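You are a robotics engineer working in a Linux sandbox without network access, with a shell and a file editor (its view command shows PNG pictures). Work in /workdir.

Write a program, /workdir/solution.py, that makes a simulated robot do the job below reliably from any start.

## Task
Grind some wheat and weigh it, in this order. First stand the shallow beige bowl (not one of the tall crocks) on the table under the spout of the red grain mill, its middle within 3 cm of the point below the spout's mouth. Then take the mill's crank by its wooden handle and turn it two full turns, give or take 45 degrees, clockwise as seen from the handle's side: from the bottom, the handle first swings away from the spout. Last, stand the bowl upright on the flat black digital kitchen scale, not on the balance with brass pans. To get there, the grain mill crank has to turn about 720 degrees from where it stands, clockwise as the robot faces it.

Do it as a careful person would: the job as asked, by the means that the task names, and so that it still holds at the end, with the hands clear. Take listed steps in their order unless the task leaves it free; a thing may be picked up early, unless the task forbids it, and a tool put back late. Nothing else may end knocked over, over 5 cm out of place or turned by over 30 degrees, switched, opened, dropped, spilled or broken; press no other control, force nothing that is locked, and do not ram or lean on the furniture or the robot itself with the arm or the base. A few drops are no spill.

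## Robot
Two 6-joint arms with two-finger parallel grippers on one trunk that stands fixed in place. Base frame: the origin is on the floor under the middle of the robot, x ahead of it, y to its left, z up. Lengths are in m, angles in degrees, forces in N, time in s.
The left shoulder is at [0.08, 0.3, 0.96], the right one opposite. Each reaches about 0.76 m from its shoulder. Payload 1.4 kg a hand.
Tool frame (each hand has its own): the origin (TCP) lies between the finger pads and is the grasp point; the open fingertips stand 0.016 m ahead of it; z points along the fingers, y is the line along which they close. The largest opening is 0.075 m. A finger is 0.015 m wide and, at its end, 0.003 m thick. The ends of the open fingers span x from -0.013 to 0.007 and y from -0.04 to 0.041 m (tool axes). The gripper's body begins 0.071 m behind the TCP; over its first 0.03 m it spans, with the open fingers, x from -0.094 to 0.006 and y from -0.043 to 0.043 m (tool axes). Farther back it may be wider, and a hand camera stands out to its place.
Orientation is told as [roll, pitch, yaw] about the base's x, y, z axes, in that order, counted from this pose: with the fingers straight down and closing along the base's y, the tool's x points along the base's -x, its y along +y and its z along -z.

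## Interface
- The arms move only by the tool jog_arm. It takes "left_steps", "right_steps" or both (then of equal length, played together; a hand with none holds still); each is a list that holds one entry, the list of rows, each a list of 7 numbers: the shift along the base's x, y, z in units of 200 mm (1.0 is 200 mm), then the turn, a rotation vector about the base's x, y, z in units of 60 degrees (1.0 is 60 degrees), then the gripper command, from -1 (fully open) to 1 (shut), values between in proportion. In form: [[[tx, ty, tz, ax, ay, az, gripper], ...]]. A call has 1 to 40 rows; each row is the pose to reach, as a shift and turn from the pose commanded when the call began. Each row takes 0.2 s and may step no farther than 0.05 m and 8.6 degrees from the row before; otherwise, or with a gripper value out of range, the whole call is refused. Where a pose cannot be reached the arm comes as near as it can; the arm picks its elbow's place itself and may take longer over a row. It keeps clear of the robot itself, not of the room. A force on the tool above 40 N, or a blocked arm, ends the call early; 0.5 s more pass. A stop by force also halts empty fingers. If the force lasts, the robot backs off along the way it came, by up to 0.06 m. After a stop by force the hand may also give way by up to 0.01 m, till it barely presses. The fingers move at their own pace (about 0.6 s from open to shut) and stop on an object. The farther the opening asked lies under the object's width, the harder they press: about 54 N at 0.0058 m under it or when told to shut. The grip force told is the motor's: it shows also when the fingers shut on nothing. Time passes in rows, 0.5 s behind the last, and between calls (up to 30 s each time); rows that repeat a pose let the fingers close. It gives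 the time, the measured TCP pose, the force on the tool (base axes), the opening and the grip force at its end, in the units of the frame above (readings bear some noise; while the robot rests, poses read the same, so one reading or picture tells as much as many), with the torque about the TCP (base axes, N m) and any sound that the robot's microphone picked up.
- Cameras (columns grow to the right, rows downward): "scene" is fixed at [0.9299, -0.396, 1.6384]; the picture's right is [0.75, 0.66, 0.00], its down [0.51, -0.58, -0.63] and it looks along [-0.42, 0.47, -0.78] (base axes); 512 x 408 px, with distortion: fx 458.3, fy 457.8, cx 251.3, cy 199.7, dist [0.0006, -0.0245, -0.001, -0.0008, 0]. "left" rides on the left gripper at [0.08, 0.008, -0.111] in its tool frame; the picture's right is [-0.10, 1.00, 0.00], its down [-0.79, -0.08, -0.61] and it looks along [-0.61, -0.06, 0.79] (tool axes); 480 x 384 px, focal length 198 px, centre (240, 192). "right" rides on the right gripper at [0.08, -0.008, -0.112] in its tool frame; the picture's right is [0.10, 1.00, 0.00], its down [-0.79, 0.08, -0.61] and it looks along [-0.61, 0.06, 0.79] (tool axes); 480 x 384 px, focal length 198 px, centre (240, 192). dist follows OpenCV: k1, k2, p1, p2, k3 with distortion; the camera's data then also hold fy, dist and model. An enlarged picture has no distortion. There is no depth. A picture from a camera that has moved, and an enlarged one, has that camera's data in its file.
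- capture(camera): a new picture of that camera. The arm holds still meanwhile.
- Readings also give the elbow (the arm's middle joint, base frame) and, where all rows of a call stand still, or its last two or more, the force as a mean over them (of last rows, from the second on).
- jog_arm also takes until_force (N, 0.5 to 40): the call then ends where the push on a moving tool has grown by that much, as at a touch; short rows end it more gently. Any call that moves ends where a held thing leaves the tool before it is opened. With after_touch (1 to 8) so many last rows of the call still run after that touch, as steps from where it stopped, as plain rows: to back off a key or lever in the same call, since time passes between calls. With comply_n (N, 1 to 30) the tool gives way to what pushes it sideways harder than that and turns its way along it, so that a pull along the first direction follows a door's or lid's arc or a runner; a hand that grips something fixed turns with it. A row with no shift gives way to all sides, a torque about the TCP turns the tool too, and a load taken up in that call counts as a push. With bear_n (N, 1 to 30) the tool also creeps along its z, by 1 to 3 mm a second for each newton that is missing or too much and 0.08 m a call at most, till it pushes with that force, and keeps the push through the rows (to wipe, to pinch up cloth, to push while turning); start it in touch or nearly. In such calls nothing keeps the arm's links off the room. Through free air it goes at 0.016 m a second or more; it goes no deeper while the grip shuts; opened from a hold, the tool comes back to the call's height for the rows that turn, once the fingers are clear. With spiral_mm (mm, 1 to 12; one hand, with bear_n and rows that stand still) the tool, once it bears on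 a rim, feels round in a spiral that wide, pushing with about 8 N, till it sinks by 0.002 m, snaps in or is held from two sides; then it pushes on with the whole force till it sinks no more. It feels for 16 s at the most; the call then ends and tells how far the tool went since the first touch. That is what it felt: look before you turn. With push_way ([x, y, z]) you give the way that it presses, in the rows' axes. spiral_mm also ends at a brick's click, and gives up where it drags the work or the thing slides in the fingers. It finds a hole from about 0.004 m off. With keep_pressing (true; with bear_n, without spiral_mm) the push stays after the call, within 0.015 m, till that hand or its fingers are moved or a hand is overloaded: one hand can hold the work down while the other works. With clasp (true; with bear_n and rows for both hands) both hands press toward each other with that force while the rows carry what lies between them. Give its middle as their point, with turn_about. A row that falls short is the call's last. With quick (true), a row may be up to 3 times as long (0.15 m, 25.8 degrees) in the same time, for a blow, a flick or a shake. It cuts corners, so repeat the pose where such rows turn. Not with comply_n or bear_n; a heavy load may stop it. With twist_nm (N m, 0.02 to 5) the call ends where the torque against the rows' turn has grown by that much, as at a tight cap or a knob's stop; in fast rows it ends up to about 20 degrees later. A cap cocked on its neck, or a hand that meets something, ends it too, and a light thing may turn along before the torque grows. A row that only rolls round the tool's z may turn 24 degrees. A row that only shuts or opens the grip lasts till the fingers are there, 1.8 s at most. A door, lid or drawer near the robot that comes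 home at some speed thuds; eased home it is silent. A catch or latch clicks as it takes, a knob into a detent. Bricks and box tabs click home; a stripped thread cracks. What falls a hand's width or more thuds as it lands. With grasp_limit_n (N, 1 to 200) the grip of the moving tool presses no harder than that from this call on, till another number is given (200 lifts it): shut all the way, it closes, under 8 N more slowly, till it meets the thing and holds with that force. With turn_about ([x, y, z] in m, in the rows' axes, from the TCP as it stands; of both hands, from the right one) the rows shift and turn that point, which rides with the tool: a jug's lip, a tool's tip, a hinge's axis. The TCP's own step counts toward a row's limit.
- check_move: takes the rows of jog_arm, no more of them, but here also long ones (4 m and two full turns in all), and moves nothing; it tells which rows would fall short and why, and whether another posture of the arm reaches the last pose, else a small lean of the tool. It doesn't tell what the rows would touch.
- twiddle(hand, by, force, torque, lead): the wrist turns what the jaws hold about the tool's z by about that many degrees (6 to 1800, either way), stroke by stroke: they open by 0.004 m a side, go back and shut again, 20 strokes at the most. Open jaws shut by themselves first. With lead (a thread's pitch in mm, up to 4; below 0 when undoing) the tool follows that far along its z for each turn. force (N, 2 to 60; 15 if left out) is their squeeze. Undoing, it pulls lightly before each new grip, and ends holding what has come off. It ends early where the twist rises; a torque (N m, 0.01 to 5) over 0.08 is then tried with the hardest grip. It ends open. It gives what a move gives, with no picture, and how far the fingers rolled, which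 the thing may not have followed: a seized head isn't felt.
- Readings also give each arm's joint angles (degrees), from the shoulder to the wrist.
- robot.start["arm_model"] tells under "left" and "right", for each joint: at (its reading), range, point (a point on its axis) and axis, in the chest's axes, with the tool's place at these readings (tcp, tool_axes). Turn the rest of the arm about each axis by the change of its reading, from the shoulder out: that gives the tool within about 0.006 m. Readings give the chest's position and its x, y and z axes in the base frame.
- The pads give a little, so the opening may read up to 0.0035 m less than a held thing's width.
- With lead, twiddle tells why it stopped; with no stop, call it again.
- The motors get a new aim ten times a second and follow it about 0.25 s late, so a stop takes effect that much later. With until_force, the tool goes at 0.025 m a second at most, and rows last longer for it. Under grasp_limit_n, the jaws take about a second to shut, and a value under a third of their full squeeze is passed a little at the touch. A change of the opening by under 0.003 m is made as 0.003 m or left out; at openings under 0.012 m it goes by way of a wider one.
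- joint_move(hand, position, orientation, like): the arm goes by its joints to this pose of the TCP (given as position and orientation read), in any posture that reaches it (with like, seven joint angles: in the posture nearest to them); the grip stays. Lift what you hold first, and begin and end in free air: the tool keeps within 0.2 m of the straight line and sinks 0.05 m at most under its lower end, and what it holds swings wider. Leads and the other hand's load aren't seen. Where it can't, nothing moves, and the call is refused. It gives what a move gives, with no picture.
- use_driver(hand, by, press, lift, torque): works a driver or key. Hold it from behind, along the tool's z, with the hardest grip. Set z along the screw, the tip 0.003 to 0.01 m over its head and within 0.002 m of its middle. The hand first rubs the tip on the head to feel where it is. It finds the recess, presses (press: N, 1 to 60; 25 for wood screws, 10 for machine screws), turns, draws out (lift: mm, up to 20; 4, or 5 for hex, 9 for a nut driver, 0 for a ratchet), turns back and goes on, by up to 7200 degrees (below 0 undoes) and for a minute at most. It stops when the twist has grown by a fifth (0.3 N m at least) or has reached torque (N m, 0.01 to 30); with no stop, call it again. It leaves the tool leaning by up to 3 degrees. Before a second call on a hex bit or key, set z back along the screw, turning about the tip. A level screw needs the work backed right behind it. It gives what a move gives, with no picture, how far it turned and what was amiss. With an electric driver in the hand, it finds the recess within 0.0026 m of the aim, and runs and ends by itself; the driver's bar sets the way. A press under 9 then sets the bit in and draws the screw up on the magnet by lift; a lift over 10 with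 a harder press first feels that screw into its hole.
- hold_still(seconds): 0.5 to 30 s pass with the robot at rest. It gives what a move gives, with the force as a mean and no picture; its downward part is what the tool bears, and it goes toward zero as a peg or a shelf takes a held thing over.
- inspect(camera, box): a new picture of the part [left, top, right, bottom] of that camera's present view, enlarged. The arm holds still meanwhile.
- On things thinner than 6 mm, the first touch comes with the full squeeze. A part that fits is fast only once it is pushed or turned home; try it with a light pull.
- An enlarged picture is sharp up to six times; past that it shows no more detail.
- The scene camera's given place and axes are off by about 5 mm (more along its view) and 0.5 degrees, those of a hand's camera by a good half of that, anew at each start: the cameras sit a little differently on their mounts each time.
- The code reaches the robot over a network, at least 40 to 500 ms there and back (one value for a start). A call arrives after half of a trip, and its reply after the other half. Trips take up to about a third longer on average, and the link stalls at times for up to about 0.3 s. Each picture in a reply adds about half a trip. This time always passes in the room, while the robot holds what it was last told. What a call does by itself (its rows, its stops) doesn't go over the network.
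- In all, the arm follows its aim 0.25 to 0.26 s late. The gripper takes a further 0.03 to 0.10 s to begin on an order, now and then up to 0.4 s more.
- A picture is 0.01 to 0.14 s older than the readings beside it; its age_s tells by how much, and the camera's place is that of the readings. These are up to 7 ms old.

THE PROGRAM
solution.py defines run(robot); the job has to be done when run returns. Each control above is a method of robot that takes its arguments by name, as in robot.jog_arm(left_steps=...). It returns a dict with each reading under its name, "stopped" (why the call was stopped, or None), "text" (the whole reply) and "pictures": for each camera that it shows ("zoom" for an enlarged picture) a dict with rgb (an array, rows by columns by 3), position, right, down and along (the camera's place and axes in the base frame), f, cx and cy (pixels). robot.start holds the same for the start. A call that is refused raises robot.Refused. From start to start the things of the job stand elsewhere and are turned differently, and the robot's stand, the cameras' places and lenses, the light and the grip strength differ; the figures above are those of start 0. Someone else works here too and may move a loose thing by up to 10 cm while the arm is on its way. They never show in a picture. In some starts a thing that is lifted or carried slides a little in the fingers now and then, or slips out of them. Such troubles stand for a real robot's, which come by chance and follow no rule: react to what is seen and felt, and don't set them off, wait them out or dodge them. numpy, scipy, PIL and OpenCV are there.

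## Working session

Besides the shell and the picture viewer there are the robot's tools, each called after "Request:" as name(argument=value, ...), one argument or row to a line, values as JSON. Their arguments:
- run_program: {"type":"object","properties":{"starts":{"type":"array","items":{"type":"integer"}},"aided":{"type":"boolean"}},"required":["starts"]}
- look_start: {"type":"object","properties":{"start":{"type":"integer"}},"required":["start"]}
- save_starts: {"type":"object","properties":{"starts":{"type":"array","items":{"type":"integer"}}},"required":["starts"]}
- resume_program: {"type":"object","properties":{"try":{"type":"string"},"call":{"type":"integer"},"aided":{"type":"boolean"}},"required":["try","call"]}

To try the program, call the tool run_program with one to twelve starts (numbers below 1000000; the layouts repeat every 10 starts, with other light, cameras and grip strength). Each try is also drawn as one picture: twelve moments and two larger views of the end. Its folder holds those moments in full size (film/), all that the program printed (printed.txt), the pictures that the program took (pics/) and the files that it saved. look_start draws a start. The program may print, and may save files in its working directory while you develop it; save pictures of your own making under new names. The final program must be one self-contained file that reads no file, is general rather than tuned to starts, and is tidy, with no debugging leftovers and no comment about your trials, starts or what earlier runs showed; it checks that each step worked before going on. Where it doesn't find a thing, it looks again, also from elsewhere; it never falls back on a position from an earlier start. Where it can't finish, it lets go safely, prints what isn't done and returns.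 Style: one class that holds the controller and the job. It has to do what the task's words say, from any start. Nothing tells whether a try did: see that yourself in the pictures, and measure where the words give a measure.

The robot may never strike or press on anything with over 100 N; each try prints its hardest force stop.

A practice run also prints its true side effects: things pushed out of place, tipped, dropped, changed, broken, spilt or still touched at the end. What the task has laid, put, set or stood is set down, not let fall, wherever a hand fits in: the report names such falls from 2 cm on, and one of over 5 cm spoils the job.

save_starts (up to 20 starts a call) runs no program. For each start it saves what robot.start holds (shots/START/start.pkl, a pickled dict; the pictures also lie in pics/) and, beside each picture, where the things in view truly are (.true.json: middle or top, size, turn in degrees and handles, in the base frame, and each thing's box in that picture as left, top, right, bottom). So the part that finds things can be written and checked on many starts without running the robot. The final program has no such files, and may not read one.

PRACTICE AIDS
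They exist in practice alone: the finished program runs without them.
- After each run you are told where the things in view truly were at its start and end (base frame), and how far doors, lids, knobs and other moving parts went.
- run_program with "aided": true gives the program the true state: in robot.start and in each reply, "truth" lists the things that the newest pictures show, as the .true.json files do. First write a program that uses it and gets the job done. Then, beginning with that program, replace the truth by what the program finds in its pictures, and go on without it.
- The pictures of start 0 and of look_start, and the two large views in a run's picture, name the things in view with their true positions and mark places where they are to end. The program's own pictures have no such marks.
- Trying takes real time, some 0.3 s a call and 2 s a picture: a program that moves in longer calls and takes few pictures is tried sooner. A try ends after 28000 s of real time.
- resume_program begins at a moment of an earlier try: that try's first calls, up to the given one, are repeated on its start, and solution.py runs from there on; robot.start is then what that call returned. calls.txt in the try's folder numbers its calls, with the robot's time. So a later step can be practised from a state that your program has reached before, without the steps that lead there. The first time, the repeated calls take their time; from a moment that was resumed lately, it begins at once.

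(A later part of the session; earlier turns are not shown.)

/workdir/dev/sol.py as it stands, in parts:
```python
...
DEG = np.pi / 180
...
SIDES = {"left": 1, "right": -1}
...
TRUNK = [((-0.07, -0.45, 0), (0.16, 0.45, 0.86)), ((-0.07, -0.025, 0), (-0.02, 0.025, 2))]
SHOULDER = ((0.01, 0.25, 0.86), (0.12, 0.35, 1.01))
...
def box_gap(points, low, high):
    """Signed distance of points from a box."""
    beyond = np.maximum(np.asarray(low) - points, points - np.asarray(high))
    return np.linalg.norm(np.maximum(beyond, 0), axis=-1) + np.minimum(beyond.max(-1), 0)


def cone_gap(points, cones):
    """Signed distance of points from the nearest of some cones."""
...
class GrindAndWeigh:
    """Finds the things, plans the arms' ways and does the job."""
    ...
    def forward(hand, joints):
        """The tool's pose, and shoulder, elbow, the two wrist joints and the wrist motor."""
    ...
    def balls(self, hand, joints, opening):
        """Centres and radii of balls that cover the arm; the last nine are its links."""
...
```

```bash
cd /workdir; wc runs/011_start2/log.txt; ls runs/011_start2; cut -c1-220 runs/011_start2/log.txt | head -150
```

```text
  413  6746 34962 runs/011_start2/log.txt
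calls.txt
film
film.png
log.pkl
log.txt
moves.pkl
pics
printed.txt
solution.py
[pic 0 call 1 scene] bowl [0.762, -0.084, 0.871] tilt 0 crank -0.0
locate mill any [0.372 0.109 1.04 ] tilt 0 match 0.82
[pic 1 call 2 scene] bowl [0.762, -0.084, 0.871] tilt 0 crank -0.0
locate bowl any [ 0.773 -0.085  0.84 ] tilt 0 match 0.90
locate scale any [ 0.623 -0.32   0.84 ] tilt 0 match 0.97
> bring_bowl 0.013
  [pic 2 call 3 scene] bowl [0.762, -0.084, 0.871] tilt 0 crank -0.0
  locate bowl near [ 0.773 -0.085  0.84 ] tilt 0 match 0.89
  locate scale near [ 0.623 -0.32   0.84 ] tilt 0 match 0.97
  plan_carry left ease -1.00 style 13 places 42..49 (call 3, t 0.0)
  plan_carry right ease 0.11 style 6 places 29..36 (call 3, t 0.0)
  > draw_bowl right
      park left None P[0.08  0.531 1.098] off[0 2 0 0 0 0] F[1 1 4] w0.0749 f0.1 (call 6, t 20.2)
      grip right 0.05 P[ 0.397 -0.299  0.884] off[0 0 0 0 0 0] F[0 0 0] w0.05 f0.0 (call 7, t 21.4)
    go right True P[ 0.662 -0.139  0.944] off[-3 -4  3  0  0  0] F[-5 -2  0] w0.05 f0.0 (call 9, t 29.9)
    [pic 3 call 10 scene] bowl [0.762, -0.084, 0.871] tilt 0 crank -0.0
    locate bowl near [ 0.773 -0.085  0.84 ] tilt 0 match 0.90
      [pic 4 call 11 right] bowl [0.762, -0.084, 0.871] tilt 0 crank -0.0
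      measure bowl 0.94 [-6.7 -1.4 -0.1 -0.5 -0.7  1.1  0. ]
    correct True shift [7.6 1.6 0.6] turn [-0.4  0.2  1.3] crank 0.0 (call 11, t 29.9)
      move right True P[ 0.654 -0.138  0.926] off[  0  -4 -12  -1   2  -1] F[9 3 0] w0.05 f0.1 (call 12, t 31.8)
      move right True P[ 0.655 -0.137  0.937] off[ -1  -4 -13  -1   1   0] F[ 0  0 -3] w0.05 f0.2 (call 13, t 32.8)
    settle True miss [-2.1 -0.5 -4.1 -0.3  0.1  0.7] (call 13, t 32.8)
    move right True P[ 0.678 -0.124  0.928] off[ 0 -1  3  0  0  0] F[-8 -3 -2] w0.05 f0.0 (call 14, t 34.3)
      move right True P[ 0.681 -0.125  0.92 ] off[ 1 -1  5  0 -1  0] F[-11  -3  -2] w0.05 f0.2 (call 15, t 35.2)
      move right True P[ 0.681 -0.126  0.919] off[ 2 -1  6  0 -1  0] F[-6 -2 -2] w0.05 f0.1 (call 16, t 36.1)
    settle True miss [ 1.   0.4  2.4  0.1 -0.3  0.2] (call 16, t 36.1)
      [pic 5 call 17 right] bowl [0.762, -0.084, 0.871] tilt 0 crank -0.0
      measure bowl 0.91 [-0.4  0.9  1.2 -0.2 -0.1 -0.1  0. ]
    correct True shift [ 7.7  1.1 -0.2] turn [-0.4 -0.1  1.4] crank 0.0 (call 17, t 36.1)
      move right True P[ 0.701 -0.117  0.892] off[ 1 -2  6  0 -1  0] F[-10  -4   0] w0.05 f0.1 (call 18, t 38.4)
      settle True miss [-0.  -1.4  1.8  0.2 -0.  -0.1] (call 18, t 38.4)
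      grip right 0.0046 P[ 0.695 -0.119  0.882] off[-5 -4 -5  0  2  0] F[-3 -2  1] w0.0046 f50.2 (call 19, t 39.7)
    pinch right True P[ 0.695 -0.119  0.882] off[-5 -4 -5  0  2  0] F[-3 -2  1] w0.0046 f50.2 (call 19, t 39.7)
    move right True P[ 0.608 -0.177  0.897] off[15 11  9  1 -4  2] F[4 3 2] w0.0046 f49.9 (call 21, t 46.4)
    relax right None P[ 0.609 -0.176  0.897] off[1 1 0 0 0 0] F[2 1 1] w0.0046 f49.9 (call 22, t 47.6)
    grip right 0.0203 P[ 0.609 -0.176  0.897] off[0 1 0 0 0 0] F[-3 -1 -1] w0.0203 f0.0 (call 23, t 48.7)
    grip right 0.0504 P[ 0.609 -0.176  0.897] off[0 1 0 0 0 0] F[-2  0  0] w0.0504 f0.1 (call 24, t 49.8)
    move right True P[ 0.588 -0.183  0.952] off[ -1   2 -11   0   1   0] F[ 3  1 -2] w0.0504 f0.0 (call 25, t 51.9)
  park right None P[ 0.081 -0.531  1.099] off[ 1 -2  2  0  0  0] F[ 0 -2  4] w0.0504 f0.1 (call 29, t 72.9)
  [pic 6 call 30 scene] bowl [0.671, -0.145, 0.871] tilt 0 crank -0.0
  locate bowl near [ 0.682 -0.146  0.84 ] tilt 0 match 1.00
  locate scale near [ 0.623 -0.32   0.84 ] tilt 0 match 0.97
  plan_carry left ease -0.30 style 13 places 42..49 (call 30, t 72.9)
  plan_carry right ease 0.93 style 11 places 44..47 (call 30, t 72.9)
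  > carry_bowl right 11
      grip right 0.0455 P[ 0.08 -0.53  1.1 ] off[ 0 -1  2  0  0  0] F[ 0 -2  2] w0.0455 f0.0 (call 31, t 75.0)
    go right True P[ 0.581 -0.181  0.962] off[-2 -3  1  0  1  0] F[-10  -4  -2] w0.0455 f0.0 (call 35, t 95.1)
    [pic 7 call 36 scene] bowl [0.671, -0.145, 0.871] tilt 0 crank -0.0
    locate bowl near [ 0.681 -0.146  0.84 ] tilt 0 match 1.00
      [pic 8 call 37 right] bowl [0.671, -0.145, 0.871] tilt 0 crank -0.0
      measure bowl 0.90 [-4.   7.4 -5.3 -1.7 -1.7  0.2  0. ]
    correct True shift [10.7 -6.1 -1. ] turn [0.3 2.2 1.9] crank 0.0 (call 37, t 95.1)
      move right True P[ 0.58  -0.163  0.959] off[ 0 -1 -3  0  1  0] F[4 2 1] w0.0455 f0.1 (call 38, t 96.9)
      move right True P[ 0.58  -0.165  0.959] off[ 1  3 -5 -1  0  0] F[5 3 0] w0.0455 f0.1 (call 39, t 97.8)
    settle True miss [-0.   5.  -3.1 -0.9 -0.7  0. ] (call 39, t 97.8)
      move right True P[ 0.614 -0.179  0.899] off[0 1 7 0 0 0] F[-3 -1  1] w0.0455 f0.0 (call 40, t 100.3)
        move right True P[ 0.615 -0.181  0.893] off[ 0  1  8  0 -1  0] F[5 3 2] w0.0455 f0.0 (call 41, t 101.2)
      settle True miss [ 0.5  1.   2.6 -0.  -0.8 -0.2] (call 41, t 101.2)
      grip right 0.0059 P[ 0.618 -0.18   0.894] off[ 3  2  8  1 -1  0] F[-2 -1  2] w0.0059 f49.9 (call 42, t 102.5)
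    pinch right True P[ 0.618 -0.18   0.894] off[ 3  2  8  1 -1  0] F[-2 -1  2] w0.0059 f49.9 (call 42, t 102.5)
      move right True P[ 0.601 -0.186  0.909] off[-14  -4 -27  -2   5   0] F[-2 -2 -4] w0.0059 f50.1 (call 43, t 104.7)
        move right True P[ 0.614 -0.181  0.916] off[-12  -2 -26  -2   5   1] F[ 6  3 -2] w0.0059 f50.4 (call 44, t 105.6)
      settle True miss [-1.1  0.4 -0.4 -0.5  1.4  0.5] (call 44, t 105.6)
      move right True P[ 0.55  -0.138  0.903] off[-12  -6 -28  -3   5   1] F[ 2  0 -3] w0.0059 f50.1 (call 45, t 108.5)
        move right True P[ 0.55  -0.136  0.904] off[-13  -7 -30  -3   6   1] F[ 6  3 -4] w0.0059 f50.1 (call 46, t 109.4)
      settle True miss [-1.4 -1.6 -1.9 -0.5  1.   0.2] (call 46, t 109.4)
      move right True P[ 0.469 -0.069  0.91 ] off[ -9  -6 -24  -3   5   2] F[ 4  2 -4] w0.0059 f50.1 (call 47, t 112.5)
        move right True P[ 0.467 -0.071  0.906] off[-11  -8 -24  -3   5   1] F[ 4  4 -2] w0.0059 f50.5 (call 48, t 113.4)
      settle True miss [-0.8 -2.2  0.1 -0.7 -0.  -0.3] (call 48, t 113.4)
    hover right True P[ 0.467 -0.071  0.906] off[-11  -8 -24  -3   5   1] F[ 4  4 -2] w0.0059 f50.5 (call 48, t 113.4)
      relax right None P[ 0.466 -0.07   0.9  ] off[0 0 0 0 0 0] F[ 0 -2 -1] w0.0059 f49.9 (call 50, t 116.8)
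    set_down right None P[ 0.466 -0.07   0.9  ] off[0 0 0 0 0 0] F[ 0 -2 -1] w0.0059 f49.9 (call 50, t 116.8)
    [pic 9 call 51 scene] bowl [0.503, -0.018, 0.874] tilt 5 crank -0.0
    locate bowl near [ 0.515 -0.015  0.84 ] tilt 0 match 0.97
    grip right 0.0448 P[ 0.466 -0.071  0.9  ] off[0 0 0 0 0 0] F[0 1 0] w0.0448 f0.2 (call 52, t 118.5)
    move right True P[ 0.428 -0.069  0.963] off[-1 -1 -8  0  1  0] F[-1 -3 -3] w0.0448 f0.2 (call 53, t 121.0)
  park right None P[ 0.082 -0.531  1.1  ] off[ 1 -2  2 -1  0  0] F[ 1  1 -1] w0.0448 f0.0 (call 57, t 142.1)
  [pic 10 call 58 scene] bowl [0.503, -0.02, 0.871] tilt 0 crank -0.0
  locate bowl near [ 0.514 -0.021  0.84 ] tilt 0 match 0.94
  locate scale near [ 0.623 -0.32   0.84 ] tilt 0 match 0.98
> grind
  [pic 11 call 59 scene] bowl [0.503, -0.02, 0.871] tilt 0 crank -0.0
  locate bowl near [ 0.514 -0.021  0.84 ] tilt 0 match 0.94
  plan_stroke left to 50 (call 59, t 142.1)
  > stroke left 0.8726646259971648
    go left True P[0.262 0.112 0.952] off[-1  0  2  0  0  0] F[1 1 2] w0.0749 f0.1 (call 64, t 168.7)
      [pic 12 call 65 left] bowl [0.503, -0.02, 0.871] tilt 0 crank -0.0
      measure mill 0.75 [-0.1 -8.1 -1.2 -2.5  1.   3.7  0.1]
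    correct True shift [-0.2 -0.5  3.3] turn [ 1.2 -0.9  4.3] crank 0.1 (call 65, t 168.7)
    move left True P[0.263 0.112 0.948] off[0 0 2 0 0 0] F[-1  1  0] w0.0749 f0.2 (call 66, t 171.1)
    settle True miss [ 0.1 -0.2  1.6 -0.1 -0.2 -0.2] (call 66, t 171.1)
    move left True P[0.317 0.111 0.904] off[1 0 3 0 0 0] F[ 1 -3  2] w0.0749 f0.1 (call 67, t 173.1)
    settle True miss [ 0.8 -0.1  2.9 -0.3 -0.3  0.4] (call 67, t 173.1)
    grip left 0.0231 P[0.317 0.111 0.903] off[1 0 2 0 0 0] F[ 0 -3  2] w0.0231 f50.0 (call 68, t 174.4)
    move left True P[0.318 0.206 0.941] off[-1 -9 -9 -4  1 -1] F[ 1  1 -1] w0.0231 f50.3 (call 69, t 176.9)
    move left True P[0.318 0.216 0.951] off[-1 -6 -8 -3  1  0] F[-1 -5 -2] w0.0231 f49.8 (call 70, t 177.8)
    relax left None P[0.318 0.215 0.95 ] off[-1 -1 -1  0  0  0] F[ 0 -1  1] w0.0231 f49.7 (call 71, t 178.7)
    grip left 0.0749 P[0.318 0.216 0.95 ] off[ 0  0 -1  0  0  0] F[ 0 -1  0] w0.0749 f0.1 (call 72, t 180.0)
    move left True P[0.265 0.184 0.98 ] off[1 2 1 0 0 0] F[ 1  3 -1] w0.0749 f0.1 (call 73, t 181.9)
      [pic 13 call 74 left] bowl [0.503, -0.02, 0.871] tilt 0 crank 49.1
      measure mill 0.75 [-1.2  2.6 -0.8  0.6  0.1 -0.4 -0.7]
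    correct True shift [ 1.  -2.3  4.3] turn [ 1.4 -0.7  3.7] crank 50.1 (call 74, t 181.9)
  [pic 14 call 75 scene] bowl [0.503, -0.02, 0.871] tilt 0 crank 49.1
  locate bowl near [ 0.514 -0.021  0.84 ] tilt 0 match 0.95
  plan_stroke left to 100 (call 75, t 181.9)
  > stroke left 1.7453292519943295
    go left True P[0.258 0.207 0.978] off[-1 -2  0 -1  0  0] F[ 0 -2  2] w0.0749 f0.1 (call 78, t 197.1)
      [pic 15 call 79 left] bowl [0.503, -0.02, 0.871] tilt 0 crank 49.1
      measure mill 0.86 [ 1.4 -9.3 -4.6 -0.2  0.1  1.6 -0.1]
    correct True shift [-0.5  3.3  9.1] turn [ 2.6 -0.4  4.7] crank 50.0 (call 79, t 197.1)
    move left True P[0.26  0.204 0.973] off[-1  0  0  0  0  0] F[ 1  4 -2] w0.0749 f0.0 (call 80, t 199.6)
    settle True miss [-0.6 -0.1  0.2  0.1  0.1 -0.4] (call 80, t 199.6)
    move left True P[0.323 0.196 0.942] off[ 1 -1  3  0  0  0] F[-3 -1  2] w0.0749 f0.1 (call 81, t 201.5)
    settle True miss [ 1.2 -0.9  2.9 -0.2 -0.2  0.2] (call 81, t 201.5)
    grip left 0.0224 P[0.322 0.198 0.938] off[0 1 0 0 0 1] F[2 1 1] w0.0224 f49.7 (call 82, t 203.0)
    move left True P[0.322 0.244 1.036] off[ 0  9 -4  1  1  1] F[ 6 11 -4] w0.0227 f50.2 (call 83, t 205.6)
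    relax left None P[0.322 0.245 1.036] off[0 1 0 0 0 0] F[ 0 -4  3] w0.0227 f50.2 (call 84, t 206.4)
    grip left 0.0749 P[0.322 0.245 1.036] off[0 1 0 0 0 0] F[ 0 -1  2] w0.0749 f0.7 (call 85, t 207.8)
    move left True P[0.262 0.223 1.06 ] off[ 0  1 -3  0  0  0] F[ 2  4 -3] w0.0745 f0.0 (call 86, t 209.7)
      [pic 16 call 87 left] bowl [0.503, -0.02, 0.871] tilt 0 crank 72.2
      measure mill 0.81 [ -6.8   4.8  -7.5  -0.6  -0.6  -0.3 -20.4]
    correct True shift [ 6.4 -0.9 14.8] turn [2.4 0.2 5.3] crank 77.1 (call 87, t 209.7)
  [pic 17 call 88 scene] bowl [0.503, -0.02, 0.871] tilt 0 crank 72.2
  locate bowl near [ 0.514 -0.021  0.84 ] tilt 0 match 0.94
  plan_stroke left to 110 (call 88, t 209.7)
  > stroke left 1.9198621771937625
    go left True P[0.259 0.241 1.027] off[0 0 2 0 0 0] F[-1 -3  4] w0.0745 f0.1 (call 91, t 226.7)
      [pic 18 call 92 left] bowl [0.503, -0.02, 0.871] tilt 0 crank 72.2
      measure mill 0.86 [ 3.9 -4.2  7.  -0.8  0.9 -0.5 -3.9]
    correct True shift [2.8 4.6 9.8] turn [ 1.9 -0.8  5.9] crank 73.2 (call 92, t 226.7)
    move left True P[0.261 0.237 1.023] off[-1  2  1  0  0  0] F[ 0 -2  2] w0.0745 f0.0 (call 93, t 229.1)
    settle True miss [-1.2  1.6  1.   0.5 -0.1  0.1] (call 93, t 229.1)
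    move left True P[0.314 0.214 0.984] off[-2  0  2  0  0  0] F[0 1 2] w0.0745 f0.0 (call 94, t 231.0)
    settle True miss [-1.5  0.2  2.4  0.2 -0.2 -0.2] (call 94, t 231.0)
    grip left 0.0227 P[0.314 0.215 0.982] off[-2  1  0  0  0  0] F[1 0 3] w0.0227 f49.8 (call 95, t 232.3)
    move left True P[0.315 0.229 1.054] off[-1  8 -1  2  0  0] F[ 0  9 -3] w0.0227 f50.1 (call 96, t 234.5)
    relax left None P[0.316 0.231 1.055] off[0 1 1 0 0 0] F[-1  1 -1] w0.0227 f49.5 (call 97, t 235.4)
    grip left 0.0749 P[0.316 0.229 1.055] off[1 0 0 0 0 0] F[2 0 1] w0.0749 f0.0 (call 98, t 236.7)
    move left True P[0.263 0.221 1.097] off[ 0  0 -2  0  0 -1] F[ 1  4 -3] w0.0749 f0.0 (call 99, t 238.6)
      [pic 19 call 100 left] bowl [0.503, -0.02, 0.871] tilt 0 crank 108.8
      measure mill 0.84 [ 4.1  7.5  4.9  1.   0.8 -1.2  0.9]
    correct True shift [-0.8 -0.5  7. ] turn [ 1.5 -1.4  4.3] crank 109.2 (call 100, t 238.6)
  [pic 20 call 101 scene] bowl [0.503, -0.02, 0.871] tilt 0 crank 108.8
  locate bowl near [ 0.514 -0.021  0.84 ] tilt 0 match 0.95
  plan_stroke left to 170 (call 101, t 238.6)
  > stroke left 2.96705972839036
    go left True P[0.259 0.233 1.078] off[0 0 1 0 0 0] F[ 1 -1  3] w0.0749 f0.0 (call 104, t 257.8)
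      [pic 21 call 105 left] bowl [0.503, -0.02, 0.871] tilt 0 crank 108.8
      measure mill 0.82 [ 3.2 -5.7  6.4 -1.5  0.8  1.7  0.3]
```

```bash
cd /workdir; cut -c1-200 runs/011_start2/log.txt | tail -n +150 | grep -v "settle True\|move left True\|relax\|locate bowl near\|grip left 0.07" | head -130
```

```text
      measure mill 0.82 [ 3.2 -5.7  6.4 -1.5  0.8  1.7  0.3]
    correct True shift [-3.4  0.8  3.1] turn [ 2.3 -0.2  6.3] crank 109.5 (call 105, t 257.8)
    grip left 0.0227 P[0.328 0.211 1.07 ] off[1 1 0 0 0 0] F[-1  1  1] w0.0227 f50.2 (call 108, t 265.2)
      [pic 22 call 113 left] bowl [0.503, -0.02, 0.871] tilt 0 crank 169.7
      measure mill 0.89 [ 3.2  6.6  4.   1.7  1.1 -1.3  1.9]
    correct True shift [-6.8 -1.8  1.9] turn [ 1.7 -1.3  4.2] crank 170.2 (call 113, t 272.3)
  [pic 23 call 114 scene] bowl [0.503, -0.02, 0.871] tilt 0 crank 169.7
  plan_stroke left to 260 (call 114, t 272.3)
  > stroke left 4.537856055185257
    go left True P[0.262 0.142 1.16 ] off[-1 -1  3  0 -1  0] F[2 1 4] w0.0749 f0.0 (call 117, t 291.1)
      [pic 24 call 118 left] bowl [0.503, -0.02, 0.871] tilt 0 crank 169.7
      measure mill 0.85 [ 3.3 -8.5 -0.2 -0.   0.6  2.8 -0.2]
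    correct True shift [-8.3  0.3  3.4] turn [2.1 1.5 4.5] crank 170.0 (call 118, t 291.1)
    grip left 0.0224 P[0.331 0.116 1.156] off[ 0  0 -5  1  0  0] F[ 0 -1  0] w0.0224 f50.0 (call 122, t 299.1)
      [pic 25 call 127 left] bowl [0.503, -0.02, 0.871] tilt 0 crank 260.2
      measure mill 0.83 [-2.2  0.5  9.7 -0.2  2.  -0.1  3. ]
    correct True shift [-7.1 -0.2 -1.5] turn [ 2.1 -0.5  4.7] crank 260.2 (call 127, t 307.0)
  [pic 26 call 128 scene] bowl [0.503, -0.02, 0.871] tilt 0 crank 264.1
  plan_stroke left to 390 (call 128, t 307.0)
  > stroke left 6.806784082777885
    go left True P[0.265 0.024 1.058] off[-2  1 -4  0  0  0] F[-2  3  2] w0.0745 f0.1 (call 131, t 327.1)
      [pic 27 call 132 left] bowl [0.503, -0.02, 0.871] tilt 0 crank 284.0
      measure mill 0.74 [ -0.3 -12.2   1.6  -0.9   0.1   3.3  25.1]
    correct True shift [-7.1  4.2 -3. ] turn [1.4 2.7 5.5] crank 285.3 (call 132, t 327.1)
  [pic 28 call 133 scene] bowl [0.503, -0.02, 0.871] tilt 0 crank 285.7
  plan_stroke left to 390 (call 133, t 327.1)
  > stroke left 6.806784082777885
    go left True P[0.265 0.02  1.016] off[-2  0 -3  0  0  0] F[-1  0 -4] w0.0745 f0.1 (call 134, t 332.6)
      [pic 29 call 135 left] bowl [0.503, -0.02, 0.871] tilt 0 crank 286.5
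      measure mill 0.79 [ 2.2  0.9 -3.1  0.4  0.1 -0.1  1.1]
    correct True shift [-9.2  3.6  0.6] turn [1.7 2.6 5.2] crank 286.4 (call 135, t 332.6)
    grip left 0.022 P[ 0.323 -0.025  1.004] off[-1  0  0  0  0  0] F[-1  1  0] w0.022 f50.0 (call 139, t 340.3)
      [pic 30 call 145 left] bowl [0.503, -0.02, 0.871] tilt 0 crank 388.6
      measure mill 0.79 [-8.8 -0.6  3.5  0.7  3.2  1.4 -0.8]
    correct True shift [0.5 0.4 5.2] turn [ 1.8 -0.8  4.4] crank 389.4 (call 145, t 349.6)
  [pic 31 call 146 scene] bowl [0.503, -0.02, 0.871] tilt 0 crank 388.6
  plan_stroke left to 450 (call 146, t 349.6)
  > stroke left 7.853981633974483
    go left True P[0.26  0.186 0.949] off[-3  1 -6  1  1  0] F[2 0 0] w0.0749 f0.0 (call 149, t 366.0)
      [pic 32 call 150 left] bowl [0.503, -0.02, 0.871] tilt 0 crank 388.6
      measure mill 0.87 [-0.5 -7.  -2.1 -1.  -0.3  1.2 -0.5]
    correct True shift [0.7 4.7 6.5] turn [1.8 0.  5.8] crank 388.9 (call 150, t 366.0)
    grip left 0.0224 P[0.317 0.157 0.914] off[ 1  2 -1  0  1  0] F[ 1 -1  1] w0.0224 f50.1 (call 153, t 371.8)
      [pic 33 call 158 left] bowl [0.503, -0.02, 0.871] tilt 0 crank 431.0
      measure mill 0.86 [ -5.7   3.6  -7.    0.6  -0.1   0.2 -14. ]
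    correct True shift [ 6.4  0.4 13.3] turn [ 2.4 -0.   5.5] crank 434.7 (call 158, t 378.9)
  [pic 34 call 159 scene] bowl [0.503, -0.02, 0.871] tilt 0 crank 431.0
  plan_stroke left to 450 (call 159, t 378.9)
  > stroke left 7.853981633974483
    go left True P[0.258 0.22  1.025] off[0 1 2 0 0 0] F[-1 -2  2] w0.0749 f0.1 (call 160, t 385.1)
      [pic 35 call 161 left] bowl [0.503, -0.02, 0.871] tilt 0 crank 431.0
      measure mill 0.88 [ 4.9  2.8  3.1  0.   0.3 -0.6 -1.5]
    correct True shift [ 1.6 -0.9 11. ] turn [ 1.9 -0.2  5. ] crank 433.2 (call 161, t 385.1)
    grip left 0.0227 P[0.316 0.23  0.98 ] off[-1  1  1  0  0  0] F[-1 -1  0] w0.0227 f50.3 (call 164, t 391.1)
      [pic 36 call 169 left] bowl [0.503, -0.02, 0.871] tilt 0 crank 430.5
      measure mill 0.84 [ -3.5  -1.9  -3.6   0.1  -0.5   0.2 -14.3]
    correct True shift [ 5.   0.5 13.5] turn [2.2 0.1 5.2] crank 434.0 (call 169, t 396.7)
  [pic 37 call 170 scene] bowl [0.503, -0.02, 0.871] tilt 0 crank 430.5
  plan_stroke left to 480 (call 170, t 396.7)
  > stroke left 8.377580409572781
   !! call 172 None ["left hand out of reach, approached as far as the arm can=row 3 (row 3: the arm would meet the robot's body; short by 0.006 m and 1.0 degrees)"]
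    go left False P[0.235 0.239 1.007] off[0 0 0 0 0 0] F[1 0 2] w0.0749 f0.0 (call 172, t 407.2)
  park left None P[0.079 0.53  1.094] off[-1  1 -4  0  1  0] F[-1  0  1] w0.0749 f0.1 (call 177, t 430.4)
  [pic 38 call 178 scene] bowl [0.503, -0.02, 0.871] tilt 0 crank 430.5
  [pic 39 call 179 scene] bowl [0.503, -0.02, 0.871] tilt 0 crank 430.5
  plan_stroke left to 460 (call 179, t 430.4)
  > stroke left 8.028514559173916
    go left True P[0.255 0.209 0.976] off[ 0 -1  2  0  0  0] F[2 1 2] w0.0749 f0.1 (call 184, t 456.1)
      [pic 40 call 185 left] bowl [0.503, -0.02, 0.871] tilt 0 crank 430.5
      measure mill 0.85 [ 6.1 -0.8  1.9  0.5  0.  -0.5 20. ]
    correct True shift [-1.   2.6 11.8] turn [2.1 0.  4.5] crank 433.0 (call 185, t 456.1)
  [pic 41 call 186 scene] bowl [0.503, -0.02, 0.871] tilt 0 crank 430.5
  plan_stroke left to 450 (call 186, t 456.1)
  > stroke left 7.853981633974483
   !! call 187 None ["left hand out of reach, approached as far as the arm can=row 4 (row 4: the arm would meet the robot's body; short by 0.004 m and 1.0 degrees)"]
    go left False P[0.237 0.217 0.958] off[0 0 0 0 0 0] F[ 0  1 -3] w0.0749 f0.0 (call 187, t 460.7)
   !! call 188 None ["left hand out of reach, approached as far as the arm can=row 1 (row 1: the arm would meet the robot's body; short by 0.007 m and 1.0 degrees)"]
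   !! call 189 None ["left hand out of reach, approached as far as the arm can=row 1 (row 1: the arm would meet the robot's body; short by 0.007 m and 1.0 degrees)"]
   !! call 190 None ["left hand out of reach, approached as far as the arm can=row 1 (row 1: the arm would meet the robot's body; short by 0.005 m and 1.0 degrees)"]
  park left None P[0.237 0.217 0.958] off[0 0 0 0 0 0] F[ 2  1 -3] w0.0749 f0.0 (call 190, t 463.8)
  [pic 42 call 191 scene] bowl [0.503, -0.02, 0.871] tilt 0 crank 430.5
  [pic 43 call 192 scene] bowl [0.503, -0.02, 0.871] tilt 0 crank 430.5
  plan_stroke left to 430 (call 192, t 463.8)
  > stroke left 7.504915783575616
    go left True P[0.263 0.191 0.976] off[-2  3 -3  0  1  0] F[ 1  4 -2] w0.0749 f0.1 (call 194, t 474.3)
      [pic 44 call 195 left] bowl [0.503, -0.02, 0.871] tilt 0 crank 430.5
      measure mill 0.76 [ 1.8  4.  12.3  0.2  1.7 -0.4 19. ]
    correct True shift [-1.9 -0.5  3.5] turn [ 1.3 -1.2  3.5] crank 431.0 (call 195, t 474.3)
  [pic 45 call 196 scene] bowl [0.503, -0.02, 0.871] tilt 0 crank 430.5
  plan_stroke left to 510 (call 196, t 474.3)
  > stroke left 8.901179185171081
    go left True P[0.258 0.236 1.003] off[-2  2  1  1  0 -1] F[ 2 -1  2] w0.0749 f0.1 (call 200, t 496.5)
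      [pic 46 call 201 left] bowl [0.503, -0.02, 0.871] tilt 0 crank 430.5
      measure mill 0.85 [ 1.9 -9.   1.8 -2.   0.5  2.   0.5]
    correct True shift [-3.  3.  4.] turn [1.9 0.2 6. ] crank 431.5 (call 201, t 496.5)
    grip left 0.0231 P[0.325 0.211 0.99 ] off[-2  2 -1  1  0 -1] F[0 1 2] w0.0231 f49.6 (call 204, t 502.3)
      [pic 47 call 210 left] bowl [0.503, -0.02, 0.871] tilt 0 crank 512.4
      measure mill 0.86 [ 1.6  6.5  6.8  1.8  2.2 -0.7  2.5]
    correct True shift [-5.  -1.3  3.1] turn [ 1.1 -1.4  3.7] crank 512.7 (call 210, t 510.9)
  [pic 48 call 211 scene] bowl [0.503, -0.02, 0.871] tilt 0 crank 512.4
  plan_stroke left to 580 (call 211, t 510.9)
  > stroke left 10.12290966156711
    go left True P[0.259 0.18  1.145] off[-3  2 -1  1  0 -1] F[-1  1 -1] w0.0749 f0.0 (call 214, t 531.3)
      [pic 49 call 215 left] bowl [0.503, -0.02, 0.871] tilt 0 crank 512.4
      measure mill 0.88 [ 4.  -6.6  5.5 -0.6  1.9  1.9  0.4]
    correct True shift [-8.3  0.8  2.2] turn [2.9 0.1 5.1] crank 513.1 (call 215, t 531.3)
    grip left 0.0227 P[0.329 0.151 1.14 ] off[-2  2 -2  1  0 -1] F[-1 -1  0] w0.0227 f50.0 (call 218, t 539.0)
      [pic 50 call 223 left] bowl [0.503, -0.02, 0.871] tilt 0 crank 577.9
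      measure mill 0.87 [-1.7  5.   4.4 -0.2  0.7 -1.1  1.1]
    correct True shift [-6.8 -1.7 -0.7] turn [ 2.  -0.8  5. ] crank 578.5 (call 223, t 546.0)
  [pic 51 call 224 scene] bowl [0.503, -0.02, 0.871] tilt 0 crank 577.9
  plan_stroke left to 720 (call 224, t 546.0)
  > stroke left 12.566370614359172
    go left True P[0.262 0.06  1.131] off[-1  2  1  0  0 -1] F[ 0 -3  0] w0.0745 f0.1 (call 227, t 565.6)
      [pic 52 call 228 left] bowl [0.503, -0.02, 0.871] tilt 0 crank 577.9
      measure mill 0.87 [ 1.3 -9.6  1.5 -0.4  0.1  3.1 -0.1]
    correct True shift [-7.2  0.4 -1.7] turn [1.2 2.3 5.1] crank 578.4 (call 228, t 565.6)
    grip left 0.0227 P[0.324 0.021 1.138] off[-1  2 -6  2  0  0] F[-1  3  1] w0.0227 f50.0 (call 232, t 573.1)
      [pic 53 call 239 left] bowl [0.503, -0.02, 0.871] tilt 0 crank 716.9
      measure mill 0.79 [-2.5 -3.9 -0.5  1.2  1.9  1.8 -0.8]
    correct True shift [-5.2 -0.1  3.7] turn [ 1.9 -0.4  4.2] crank 718.9 (call 239, t 584.6)
> bring_bowl 0.018
  [pic 54 call 240 scene] bowl [0.503, -0.02, 0.871] tilt 0 crank 716.9
  locate scale near [ 0.623 -0.32   0.84 ] tilt 0 match 0.97
  plan_carry left ease -1.00 style 6 places 26..15 (call 240, t 584.6)
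  plan_carry right ease 0.95 style 8 places 41..37 (call 240, t 584.6)
  > carry_bowl right 8
      park left None P[0.079 0.529 1.093] off[-1  0 -4 -2  1  0] F[ 0  0 -3] w0.0745 f0.1 (call 245, t 614.8)
    go right True P[ 0.422 -0.059  0.972] off[ 0 -1  2  0  0  0] F[1 0 1] w0.0448 f0.0 (call 249, t 635.0)
    [pic 55 call 250 scene] bowl [0.503, -0.02, 0.871] tilt 0 crank 716.9
```

```bash
cd /workdir/dev; export OMP_NUM_THREADS=1; cat > t19.py <<'E'
import pickle,sys
from sol import *
np.set_printoptions(suppress=True,linewidth=200,precision=3)
class F: pass
f=F();f.start=pickle.load(open('../shots/2/start.pkl','rb'))
j=GrindAndWeigh(f)
import glob
rows=[]
for run in sorted(glob.glob('../runs/01*')):
  try: mv=pickle.load(open(run+'/moves.pkl','rb'))
  except: continue
  for hand,n,a0,aims,q0,q1,w,r in mv:
    if not r:
        c,rad=j.balls(hand,q1,w)
        g=box_gap(c*[1,SIDES[hand],1],*SHOULDER)-rad; t=box_gap(c,*TRUNK[0])-rad
        print(run[-10:],hand,n,'end',(q1/DEG).round(0),'shoulder gap',g[:-6].min().round(3),g[:-6].argmin(),c[g[:-6].argmin()],'trunk',t.min().round(3),t.argmin())
        for q in aims[:8]:
            c,rad=j.balls(hand,q,w);g=box_gap(c*[1,SIDES[hand],1],*SHOULDER)-rad; t=box_gap(c,*TRUNK[0])-rad
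            print('    ',(q/DEG).round(0),g[:-6].min().round(3),g[:-6].argmin(),t.min().round(3),t.argmin(), c[-9], c[-7])
    else:
        c,rad=j.balls(hand,aims,w);g=(box_gap(c*[1,SIDES[hand],1],*SHOULDER)-rad)[:,:-6]
        k=g.min(1).argmin();rows.append((g.min().round(3),run[-10:],n,(aims[k]/DEG).round(0).tolist(),int(g[k].argmin())))
rows.sort()
for r in rows[:15]: print(r)
E
python3 t19.py; sed -n 165,195p ../runs/011_start2/calls.txt | cut -c1-200
```

```text
011_start2 left 172 end [ 50. -54. 140.  53. 134.  38.] shoulder gap 0.005 12 [0.094 0.227 0.999] trunk 0.121 12
     [ 55. -25. 119.  69. 144.  37.] 0.042 12 0.175 12 [0.195 0.107 1.191] [0.149 0.172 1.243]
     [ 55. -26. 119.  67. 143.  37.] 0.042 12 0.173 12 [0.193 0.11  1.194] [0.146 0.177 1.243]
     [ 55. -28. 120.  66. 143.  37.] 0.041 12 0.172 12 [0.191 0.114 1.196] [0.143 0.182 1.243]
     [ 55. -29. 121.  65. 142.  37.] 0.04 12 0.171 12 [0.188 0.118 1.198] [0.14  0.187 1.243]
     [ 55. -30. 122.  64. 142.  37.] 0.04 12 0.17 12 [0.186 0.122 1.2  ] [0.137 0.191 1.243]
     [ 55. -32. 122.  63. 142.  37.] 0.04 12 0.169 12 [0.184 0.125 1.202] [0.134 0.196 1.242]
     [ 55. -33. 123.  62. 141.  37.] 0.039 12 0.168 12 [0.181 0.129 1.204] [0.131 0.201 1.241]
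     [ 55. -34. 124.  61. 141.  37.] 0.039 12 0.167 12 [0.179 0.133 1.206] [0.128 0.205 1.241]
011_start2 left 187 end [ 48. -54. 150.  42. 126.  38.] shoulder gap 0.021 12 [0.094 0.211 0.959] trunk 0.081 12
     [ 46. -56. 151.  36. 126.  37.] 0.029 12 0.083 12 [0.16  0.195 1.141] [0.094 0.264 1.144]
     [ 47. -56. 151.  39. 126.  37.] 0.026 12 0.083 12 [0.16  0.193 1.139] [0.095 0.263 1.147]
     [ 47. -55. 150.  41. 125.  38.] 0.022 12 0.084 12 [0.16  0.192 1.136] [0.096 0.261 1.149]
     [ 48. -54. 150.  44. 125.  38.] 0.018 12 0.084 12 [0.16  0.19  1.134] [0.097 0.259 1.151]
     [ 48. -54. 149.  47. 125.  38.] 0.013 12 0.085 12 [0.159 0.188 1.132] [0.098 0.258 1.153]
     [ 49. -53. 148.  49. 124.  39.] 0.009 12 0.087 12 [0.159 0.187 1.129] [0.098 0.256 1.155]
     [ 49. -52. 148.  52. 124.  39.] 0.004 12 0.089 12 [0.158 0.186 1.127] [0.099 0.254 1.157]
     [ 49. -52. 148.  52. 124.  39.] 0.004 12 0.089 12 [0.158 0.186 1.127] [0.099 0.254 1.157]
011_start2 left 188 end [ 48. -54. 150.  42. 126.  38.] shoulder gap 0.021 12 [0.095 0.211 0.96 ] trunk 0.082 12
     [ 47. -55. 150.  43. 126.  37.] 0.017 12 0.086 12 [0.16  0.193 1.138] [0.096 0.262 1.152]
     [ 46. -56. 149.  43. 126.  35.] 0.013 12 0.09 12 [0.16  0.197 1.144] [0.094 0.265 1.156]
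     [ 45. -57. 148.  44. 126.  34.] 0.008 12 0.094 12 [0.159 0.201 1.149] [0.092 0.268 1.16 ]
     [ 44. -58. 147.  45. 127.  33.] 0.004 12 0.098 12 [0.158 0.205 1.154] [0.09  0.271 1.164]
     [ 43. -58. 146.  46. 127.  31.] -0.001 12 0.102 12 [0.157 0.209 1.16 ] [0.087 0.274 1.167]
     [ 42. -59. 145.  47. 127.  30.] -0.005 12 0.107 12 [0.155 0.213 1.165] [0.085 0.277 1.171]
     [ 41. -60. 145.  47. 127.  29.] -0.01 12 0.111 12 [0.153 0.218 1.17 ] [0.082 0.281 1.175]
     [ 40. -61. 144.  48. 128.  27.] -0.015 12 0.115 12 [0.151 0.222 1.174] [0.079 0.284 1.178]
011_start2 left 189 end [ 48. -54. 150.  42. 126.  38.] shoulder gap 0.022 12 [0.095 0.21  0.96 ] trunk 0.082 12
     [ 46. -54. 149.  43. 126.  37.] 0.016 12 0.085 12 [0.163 0.192 1.137] [0.098 0.26  1.152]
     [ 45. -54. 149.  44. 126.  35.] 0.011 12 0.089 12 [0.164 0.195 1.141] [0.098 0.262 1.156]
     [ 44. -54. 148.  45. 126.  33.] 0.006 12 0.093 12 [0.166 0.197 1.144] [0.098 0.263 1.159]
     [ 43. -54. 147.  46. 126.  32.] 0.0 12 0.096 12 [0.167 0.2   1.147] [0.098 0.264 1.163]
     [ 42. -54. 146.  47. 126.  30.] -0.005 12 0.1 12 [0.169 0.203 1.151] [0.099 0.266 1.167]
     [ 40. -55. 145.  48. 126.  29.] -0.01 12 0.104 12 [0.17  0.206 1.154] [0.099 0.267 1.171]
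     [ 39. -55. 144.  49. 126.  27.] -0.015 12 0.108 12 [0.171 0.209 1.158] [0.098 0.269 1.174]
     [ 38. -55. 143.  50. 126.  26.] -0.021 12 0.112 12 [0.172 0.212 1.161] [0.098 0.27  1.178]
011_start2 left 190 end [ 48. -54. 150.  42. 126.  38.] shoulder gap 0.022 12 [0.095 0.21  0.96 ] trunk 0.082 12
     [ 46. -54. 150.  42. 125.  38.] 0.019 12 0.083 12 [0.163 0.192 1.134] [0.098 0.26  1.149]
     [ 45. -54. 150.  43. 124.  37.] 0.016 12 0.084 12 [0.166 0.195 1.135] [0.099 0.261 1.15 ]
     [ 43. -54. 150.  43. 124.  36.] 0.014 12 0.085 12 [0.168 0.198 1.135] [0.1   0.263 1.151]
     [ 42. -54. 150.  44. 123.  36.] 0.011 12 0.086 12 [0.171 0.201 1.135] [0.101 0.264 1.151]
     [ 40. -55. 149.  44. 123.  35.] 0.009 12 0.086 12 [0.173 0.204 1.136] [0.101 0.265 1.152]
     [ 39. -55. 149.  45. 122.  34.] 0.006 12 0.087 12 [0.175 0.208 1.136] [0.102 0.266 1.153]
     [ 37. -55. 149.  45. 121.  34.] 0.004 12 0.088 12 [0.177 0.211 1.137] [0.103 0.268 1.154]
     [ 36. -55. 149.  45. 121.  33.] 0.001 12 0.089 12 [0.179 0.214 1.137] [0.103 0.269 1.155]
(np.float64(0.004), '011_start2', 131, [59.0, -41.0, 170.0, -36.0, 96.0, 99.0], 34)
(np.float64(0.008), '011_start2', 177, [50.0, -54.0, 139.0, 52.0, 132.0, 36.0], 12)
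(np.float64(0.008), '011_start2', 203, [2.0, -53.0, 171.0, -16.0, 75.0, 63.0], 34)
(np.float64(0.008), '011_start2', 204, [2.0, -53.0, 171.0, -16.0, 75.0, 63.0], 34)
(np.float64(0.009), '011_start2', 200, [-20.0, -83.0, 168.0, 21.0, 52.0, 55.0], 13)
(np.float64(0.014), '011_start2', 91, [3.0, -54.0, 138.0, 45.0, 79.0, 24.0], 12)
(np.float64(0.014), '011_start2', 202, [-15.0, -85.0, 168.0, 21.0, 58.0, 58.0], 2)
(np.float64(0.015), '011_start2', 93, [-0.0, -53.0, 139.0, 43.0, 73.0, 26.0], 12)
(np.float64(0.016), '011_start2', 184, [39.0, -64.0, 142.0, 32.0, 118.0, 22.0], 12)
(np.float64(0.022), '011_start2', 134, [51.0, -33.0, 164.0, -37.0, 98.0, 94.0], 34)
(np.float64(0.022), '011_start2', 194, [48.0, -53.0, 150.0, 42.0, 126.0, 39.0], 12)
(np.float64(0.023), '011_start2', 64, [5.0, -26.0, 134.0, 55.0, 103.0, 38.0], 12)
(np.float64(0.026), '011_start2', 162, [47.0, -36.0, 129.0, 54.0, 132.0, 32.0], 12)
(np.float64(0.027), '011_start2', 86, [63.0, -23.0, 121.0, 72.0, 158.0, 37.0], 12)
(np.float64(0.028), '011_start0', 65, [-12.0, -0.0, 168.0, -84.0, 105.0, -92.0], 34)
165 392.5 s jog_arm
166 393.5 s jog_arm
167 394.8 s jog_arm
168 396.7 s jog_arm
169 396.9 s capture
170 399.3 s capture
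171 405.9 s jog_arm
172 407.2 s jog_arm
173 412.9 s jog_arm
174 418.4 s jog_arm
175 423.9 s jog_arm
176 429.4 s jog_arm
177 430.4 s jog_arm
178 430.7 s capture
179 431.7 s capture
180 438.3 s jog_arm
181 443.8 s jog_arm
182 449.3 s jog_arm
183 454.8 s jog_arm
184 456.1 s jog_arm
185 456.4 s capture
186 458.0 s capture
187 460.7 s jog_arm
188 461.8 s jog_arm
189 462.8 s jog_arm
190 463.8 s jog_arm
191 464.0 s capture
192 465.1 s capture
193 471.8 s jog_arm
194 474.3 s jog_arm
195 474.5 s capture
```

```bash
cd /workdir/dev; export OMP_NUM_THREADS=1; cat > t20.py <<'E'
import pickle,sys
from sol import *
np.set_printoptions(suppress=True,linewidth=200,precision=3)
class F: pass
f=F();f.start=pickle.load(open('../shots/2/start.pkl','rb'))
j=GrindAndWeigh(f)
import glob
ok=[];
for run in sorted(glob.glob('../runs/01*')):
  try: mv=pickle.load(open(run+'/moves.pkl','rb'))
  except: continue
  for hand,n,a0,aims,q0,q1,w,r in mv:
    qs=aims if r else q1[None]
    for q in qs:
        c,rad=j.balls(hand,q,w);_,(sh,el,wr,kn,mo)=j.forward(hand,q)
        up=cone_gap(c[:-9],[(sh,el,(0.03,0.03),0)])-rad[:-9]
        fo=cone_gap(c[:-9],[(el,el+0.8*(wr-el),(0.03,0.03),0)])-rad[:-9]
        cs=c[:-6]*[1,SIDES[hand],1]
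        cy=cone_gap(cs,[((0.06,0.3,0.86),(0.06,0.3,1.0),(0.06,0.06),0)])-rad[:-6]
        ok.append((up.min(),fo.min(),cy.min(),r,n,up.argmin(),fo.argmin(),cy.argmin(),*(q/DEG),*cs[cy.argmin()]))
ok=np.array(ok)
for k in range(3):
    print(k);a=ok[np.argsort(ok[:,k])];seen=set()
    for row in a:
        if row[4] in seen: continue
        seen.add(row[4]);print(row)
        if len(seen)>9:break
E
python3 t20.py
```

```text
0
[  0.028   0.055   0.003   0.    172.     12.      2.     12.     50.4   -53.7   140.2    53.1   134.1    37.8     0.094   0.227   0.999]
[  0.032   0.056   0.005   1.    177.     12.      2.     12.     50.234 -53.999 139.305  52.061 131.787  36.277   0.094   0.224   1.005]
[  0.043   0.064   0.018   0.    187.     12.      2.     12.     47.7   -54.3   150.4    41.8   125.7    38.1     0.094   0.211   0.959]
[  0.043   0.064   0.018   0.    188.     12.      2.     12.     47.7   -54.3   150.3    41.8   125.7    38.1     0.095   0.211   0.96 ]
[  0.043   0.064   0.018   0.    189.     12.      2.     12.     47.7   -54.3   150.3    41.8   125.7    38.2     0.095   0.21    0.96 ]
[  0.043   0.064   0.018   0.    190.     12.      2.     12.     47.7   -54.3   150.3    41.8   125.7    38.2     0.095   0.21    0.96 ]
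[  0.043   0.064   0.019   1.    194.     12.      2.     12.     48.063 -53.024 149.561  42.27  126.271  38.531   0.095   0.21    0.962]
[  0.045   0.078   0.024   1.    202.      2.      2.      2.    -14.945 -85.39  167.943  21.411  58.362  58.36    0.118   0.318   1.055]
[  0.047   0.079   0.025   1.    200.      2.      2.      2.    -20.082 -83.281 167.694  20.742  51.782  54.623   0.12    0.324   1.056]
[  0.057   0.039   0.042   1.     86.     12.      2.     12.     62.971 -23.018 121.222  71.806 158.048  37.008   0.12    0.224   1.047]
1
[ 0.145  0.028  0.2    1.     7.    12.     2.    22.    40.755 12.808 84.041 82.4   89.703 41.523  0.268  0.138  1.055]
[ 0.145  0.028  0.2    1.     6.    12.     2.    22.    40.755 12.808 84.041 82.4   89.703 41.523  0.268  0.138  1.055]
[ 0.109  0.029  0.162  1.     8.    12.     2.    12.    25.868  6.596 91.68  81.408 90.264 25.768  0.203  0.169  1.12 ]
[ 0.111  0.031  0.162  1.    11.    12.     2.    12.    25.35   7.565 91.258 79.353 90.177 23.728  0.212  0.171  1.114]
[ 0.111  0.031  0.162  1.    10.    12.     2.    12.    25.344  7.497 91.095 79.331 90.195 23.45   0.212  0.172  1.115]
[  0.115   0.033   0.116   1.    214.     12.      2.     12.     70.248 -21.386 100.985  77.948 157.755  43.79    0.119   0.178   1.111]
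[  0.118   0.034   0.12    1.    209.     12.      2.     12.     71.201 -20.516 100.31   77.405 159.944  43.097   0.122   0.174   1.113]
[  0.073   0.035   0.064   1.     73.     12.      2.     12.     65.164   3.884 119.715  75.876 154.911  55.516   0.121   0.171   0.981]
[  0.071   0.037   0.062   1.     78.     12.      2.     12.     64.34    2.162 120.866  74.491 154.497  54.927   0.121   0.174   0.981]
[  0.074   0.038   0.061   1.    157.     12.      2.     12.     55.672 -22.045 115.904  72.331 146.337  38.012   0.122   0.208   1.06 ]
2
[  0.028   0.055   0.003   0.    172.     12.      2.     12.     50.4   -53.7   140.2    53.1   134.1    37.8     0.094   0.227   0.999]
[  0.032   0.056   0.005   1.    177.     12.      2.     12.     50.234 -53.999 139.305  52.061 131.787  36.277   0.094   0.224   1.005]
[  0.092   0.084   0.014   1.    131.      2.      2.     34.     58.839 -41.2   170.048 -36.419  96.421  98.997   0.099   0.236   1.052]
[  0.043   0.064   0.018   0.    187.     12.      2.     12.     47.7   -54.3   150.4    41.8   125.7    38.1     0.094   0.211   0.959]
[  0.043   0.064   0.018   0.    188.     12.      2.     12.     47.7   -54.3   150.3    41.8   125.7    38.1     0.095   0.211   0.96 ]
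[  0.073   0.09    0.018   1.    203.      2.      2.     34.      2.464 -52.54  170.715 -15.914  75.325  62.64    0.115   0.298   1.058]
[  0.073   0.09    0.018   1.    204.      2.      2.     34.      2.464 -52.54  170.715 -15.914  75.325  62.64    0.115   0.298   1.058]
[  0.043   0.064   0.018   0.    190.     12.      2.     12.     47.7   -54.3   150.3    41.8   125.7    38.2     0.095   0.21    0.96 ]
[  0.043   0.064   0.018   0.    189.     12.      2.     12.     47.7   -54.3   150.3    41.8   125.7    38.2     0.095   0.21    0.96 ]
[  0.043   0.064   0.019   1.    194.     12.      2.     12.     48.063 -53.024 149.561  42.27  126.271  38.531   0.095   0.21    0.962]
```

View /workdir/runs/011_start2/film.png

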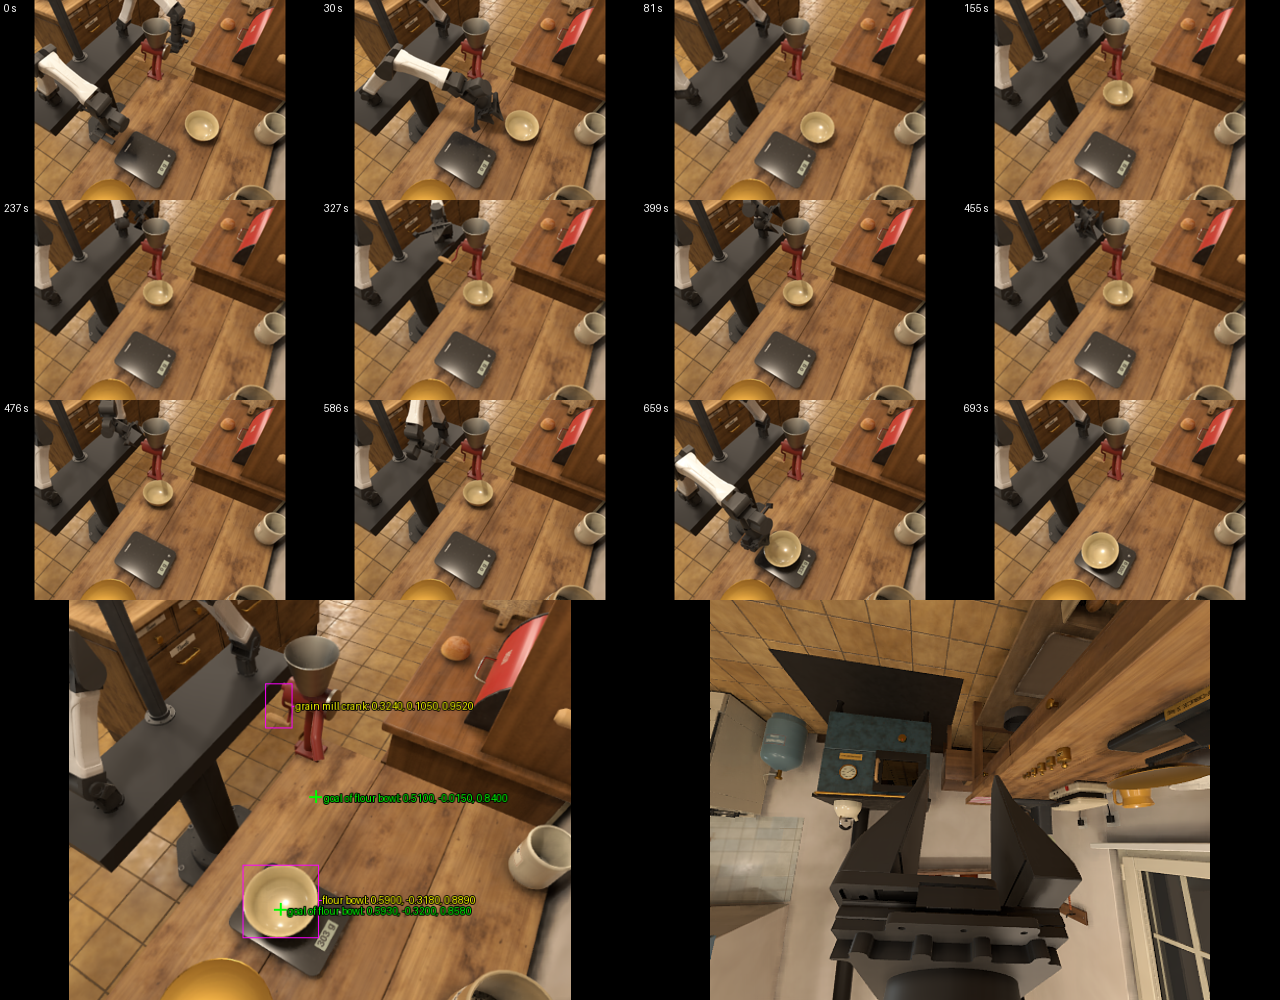

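```bash
cd /workdir; for r in 008_start3 011_start0 011_start4 011_start5; do echo $r; grep -h "plan_stroke\|pic.*left\] \|pic.*right\] " runs/$r/log.txt 2>/dev/null | sed 's/bowl \[.*tilt [0-9]*//' | tr '\n' ' ' | sed 's/  */ /g; s/\[pic [0-9]* call [0-9]* //g; s/(call [0-9]*, t [0-9.]*)//g'; echo; done
```

```text
008_start3

011_start0
 left] crank -0.0 plan_stroke left to 70  left] crank -0.0 left] crank 65.8 plan_stroke left to 240  left] crank 65.8 left] crank 243.8 plan_stroke left to 400  left] crank 243.8 left] crank 394.5 plan_stroke left to 560  left] crank 394.5 left] crank 561.8 plan_stroke left to 720  left] crank 561.8 left] crank 717.8 left] crank 717.8 
011_start4
 right] crank -0.0 right] crank -0.0 right] crank -0.0 plan_stroke left to 190  left] crank -0.0 left] crank 191.2 plan_stroke left to 360  left] crank 191.2 left] crank 358.0 plan_stroke left to 550  left] crank 358.0 left] crank 551.5 plan_stroke left to 720  left] crank 551.5 left] crank 716.7 right] crank 716.7 
011_start5
 right] crank -0.0 plan_stroke left to 180  left] crank -0.0 left] crank 178.2 plan_stroke left to 360  left] crank 178.2 left] crank 361.6 plan_stroke left to 540  left] crank 361.6 left] crank 538.0 plan_stroke left to 720  left] crank 538.0 left] crank 725.1 right] crank 725.1 
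```

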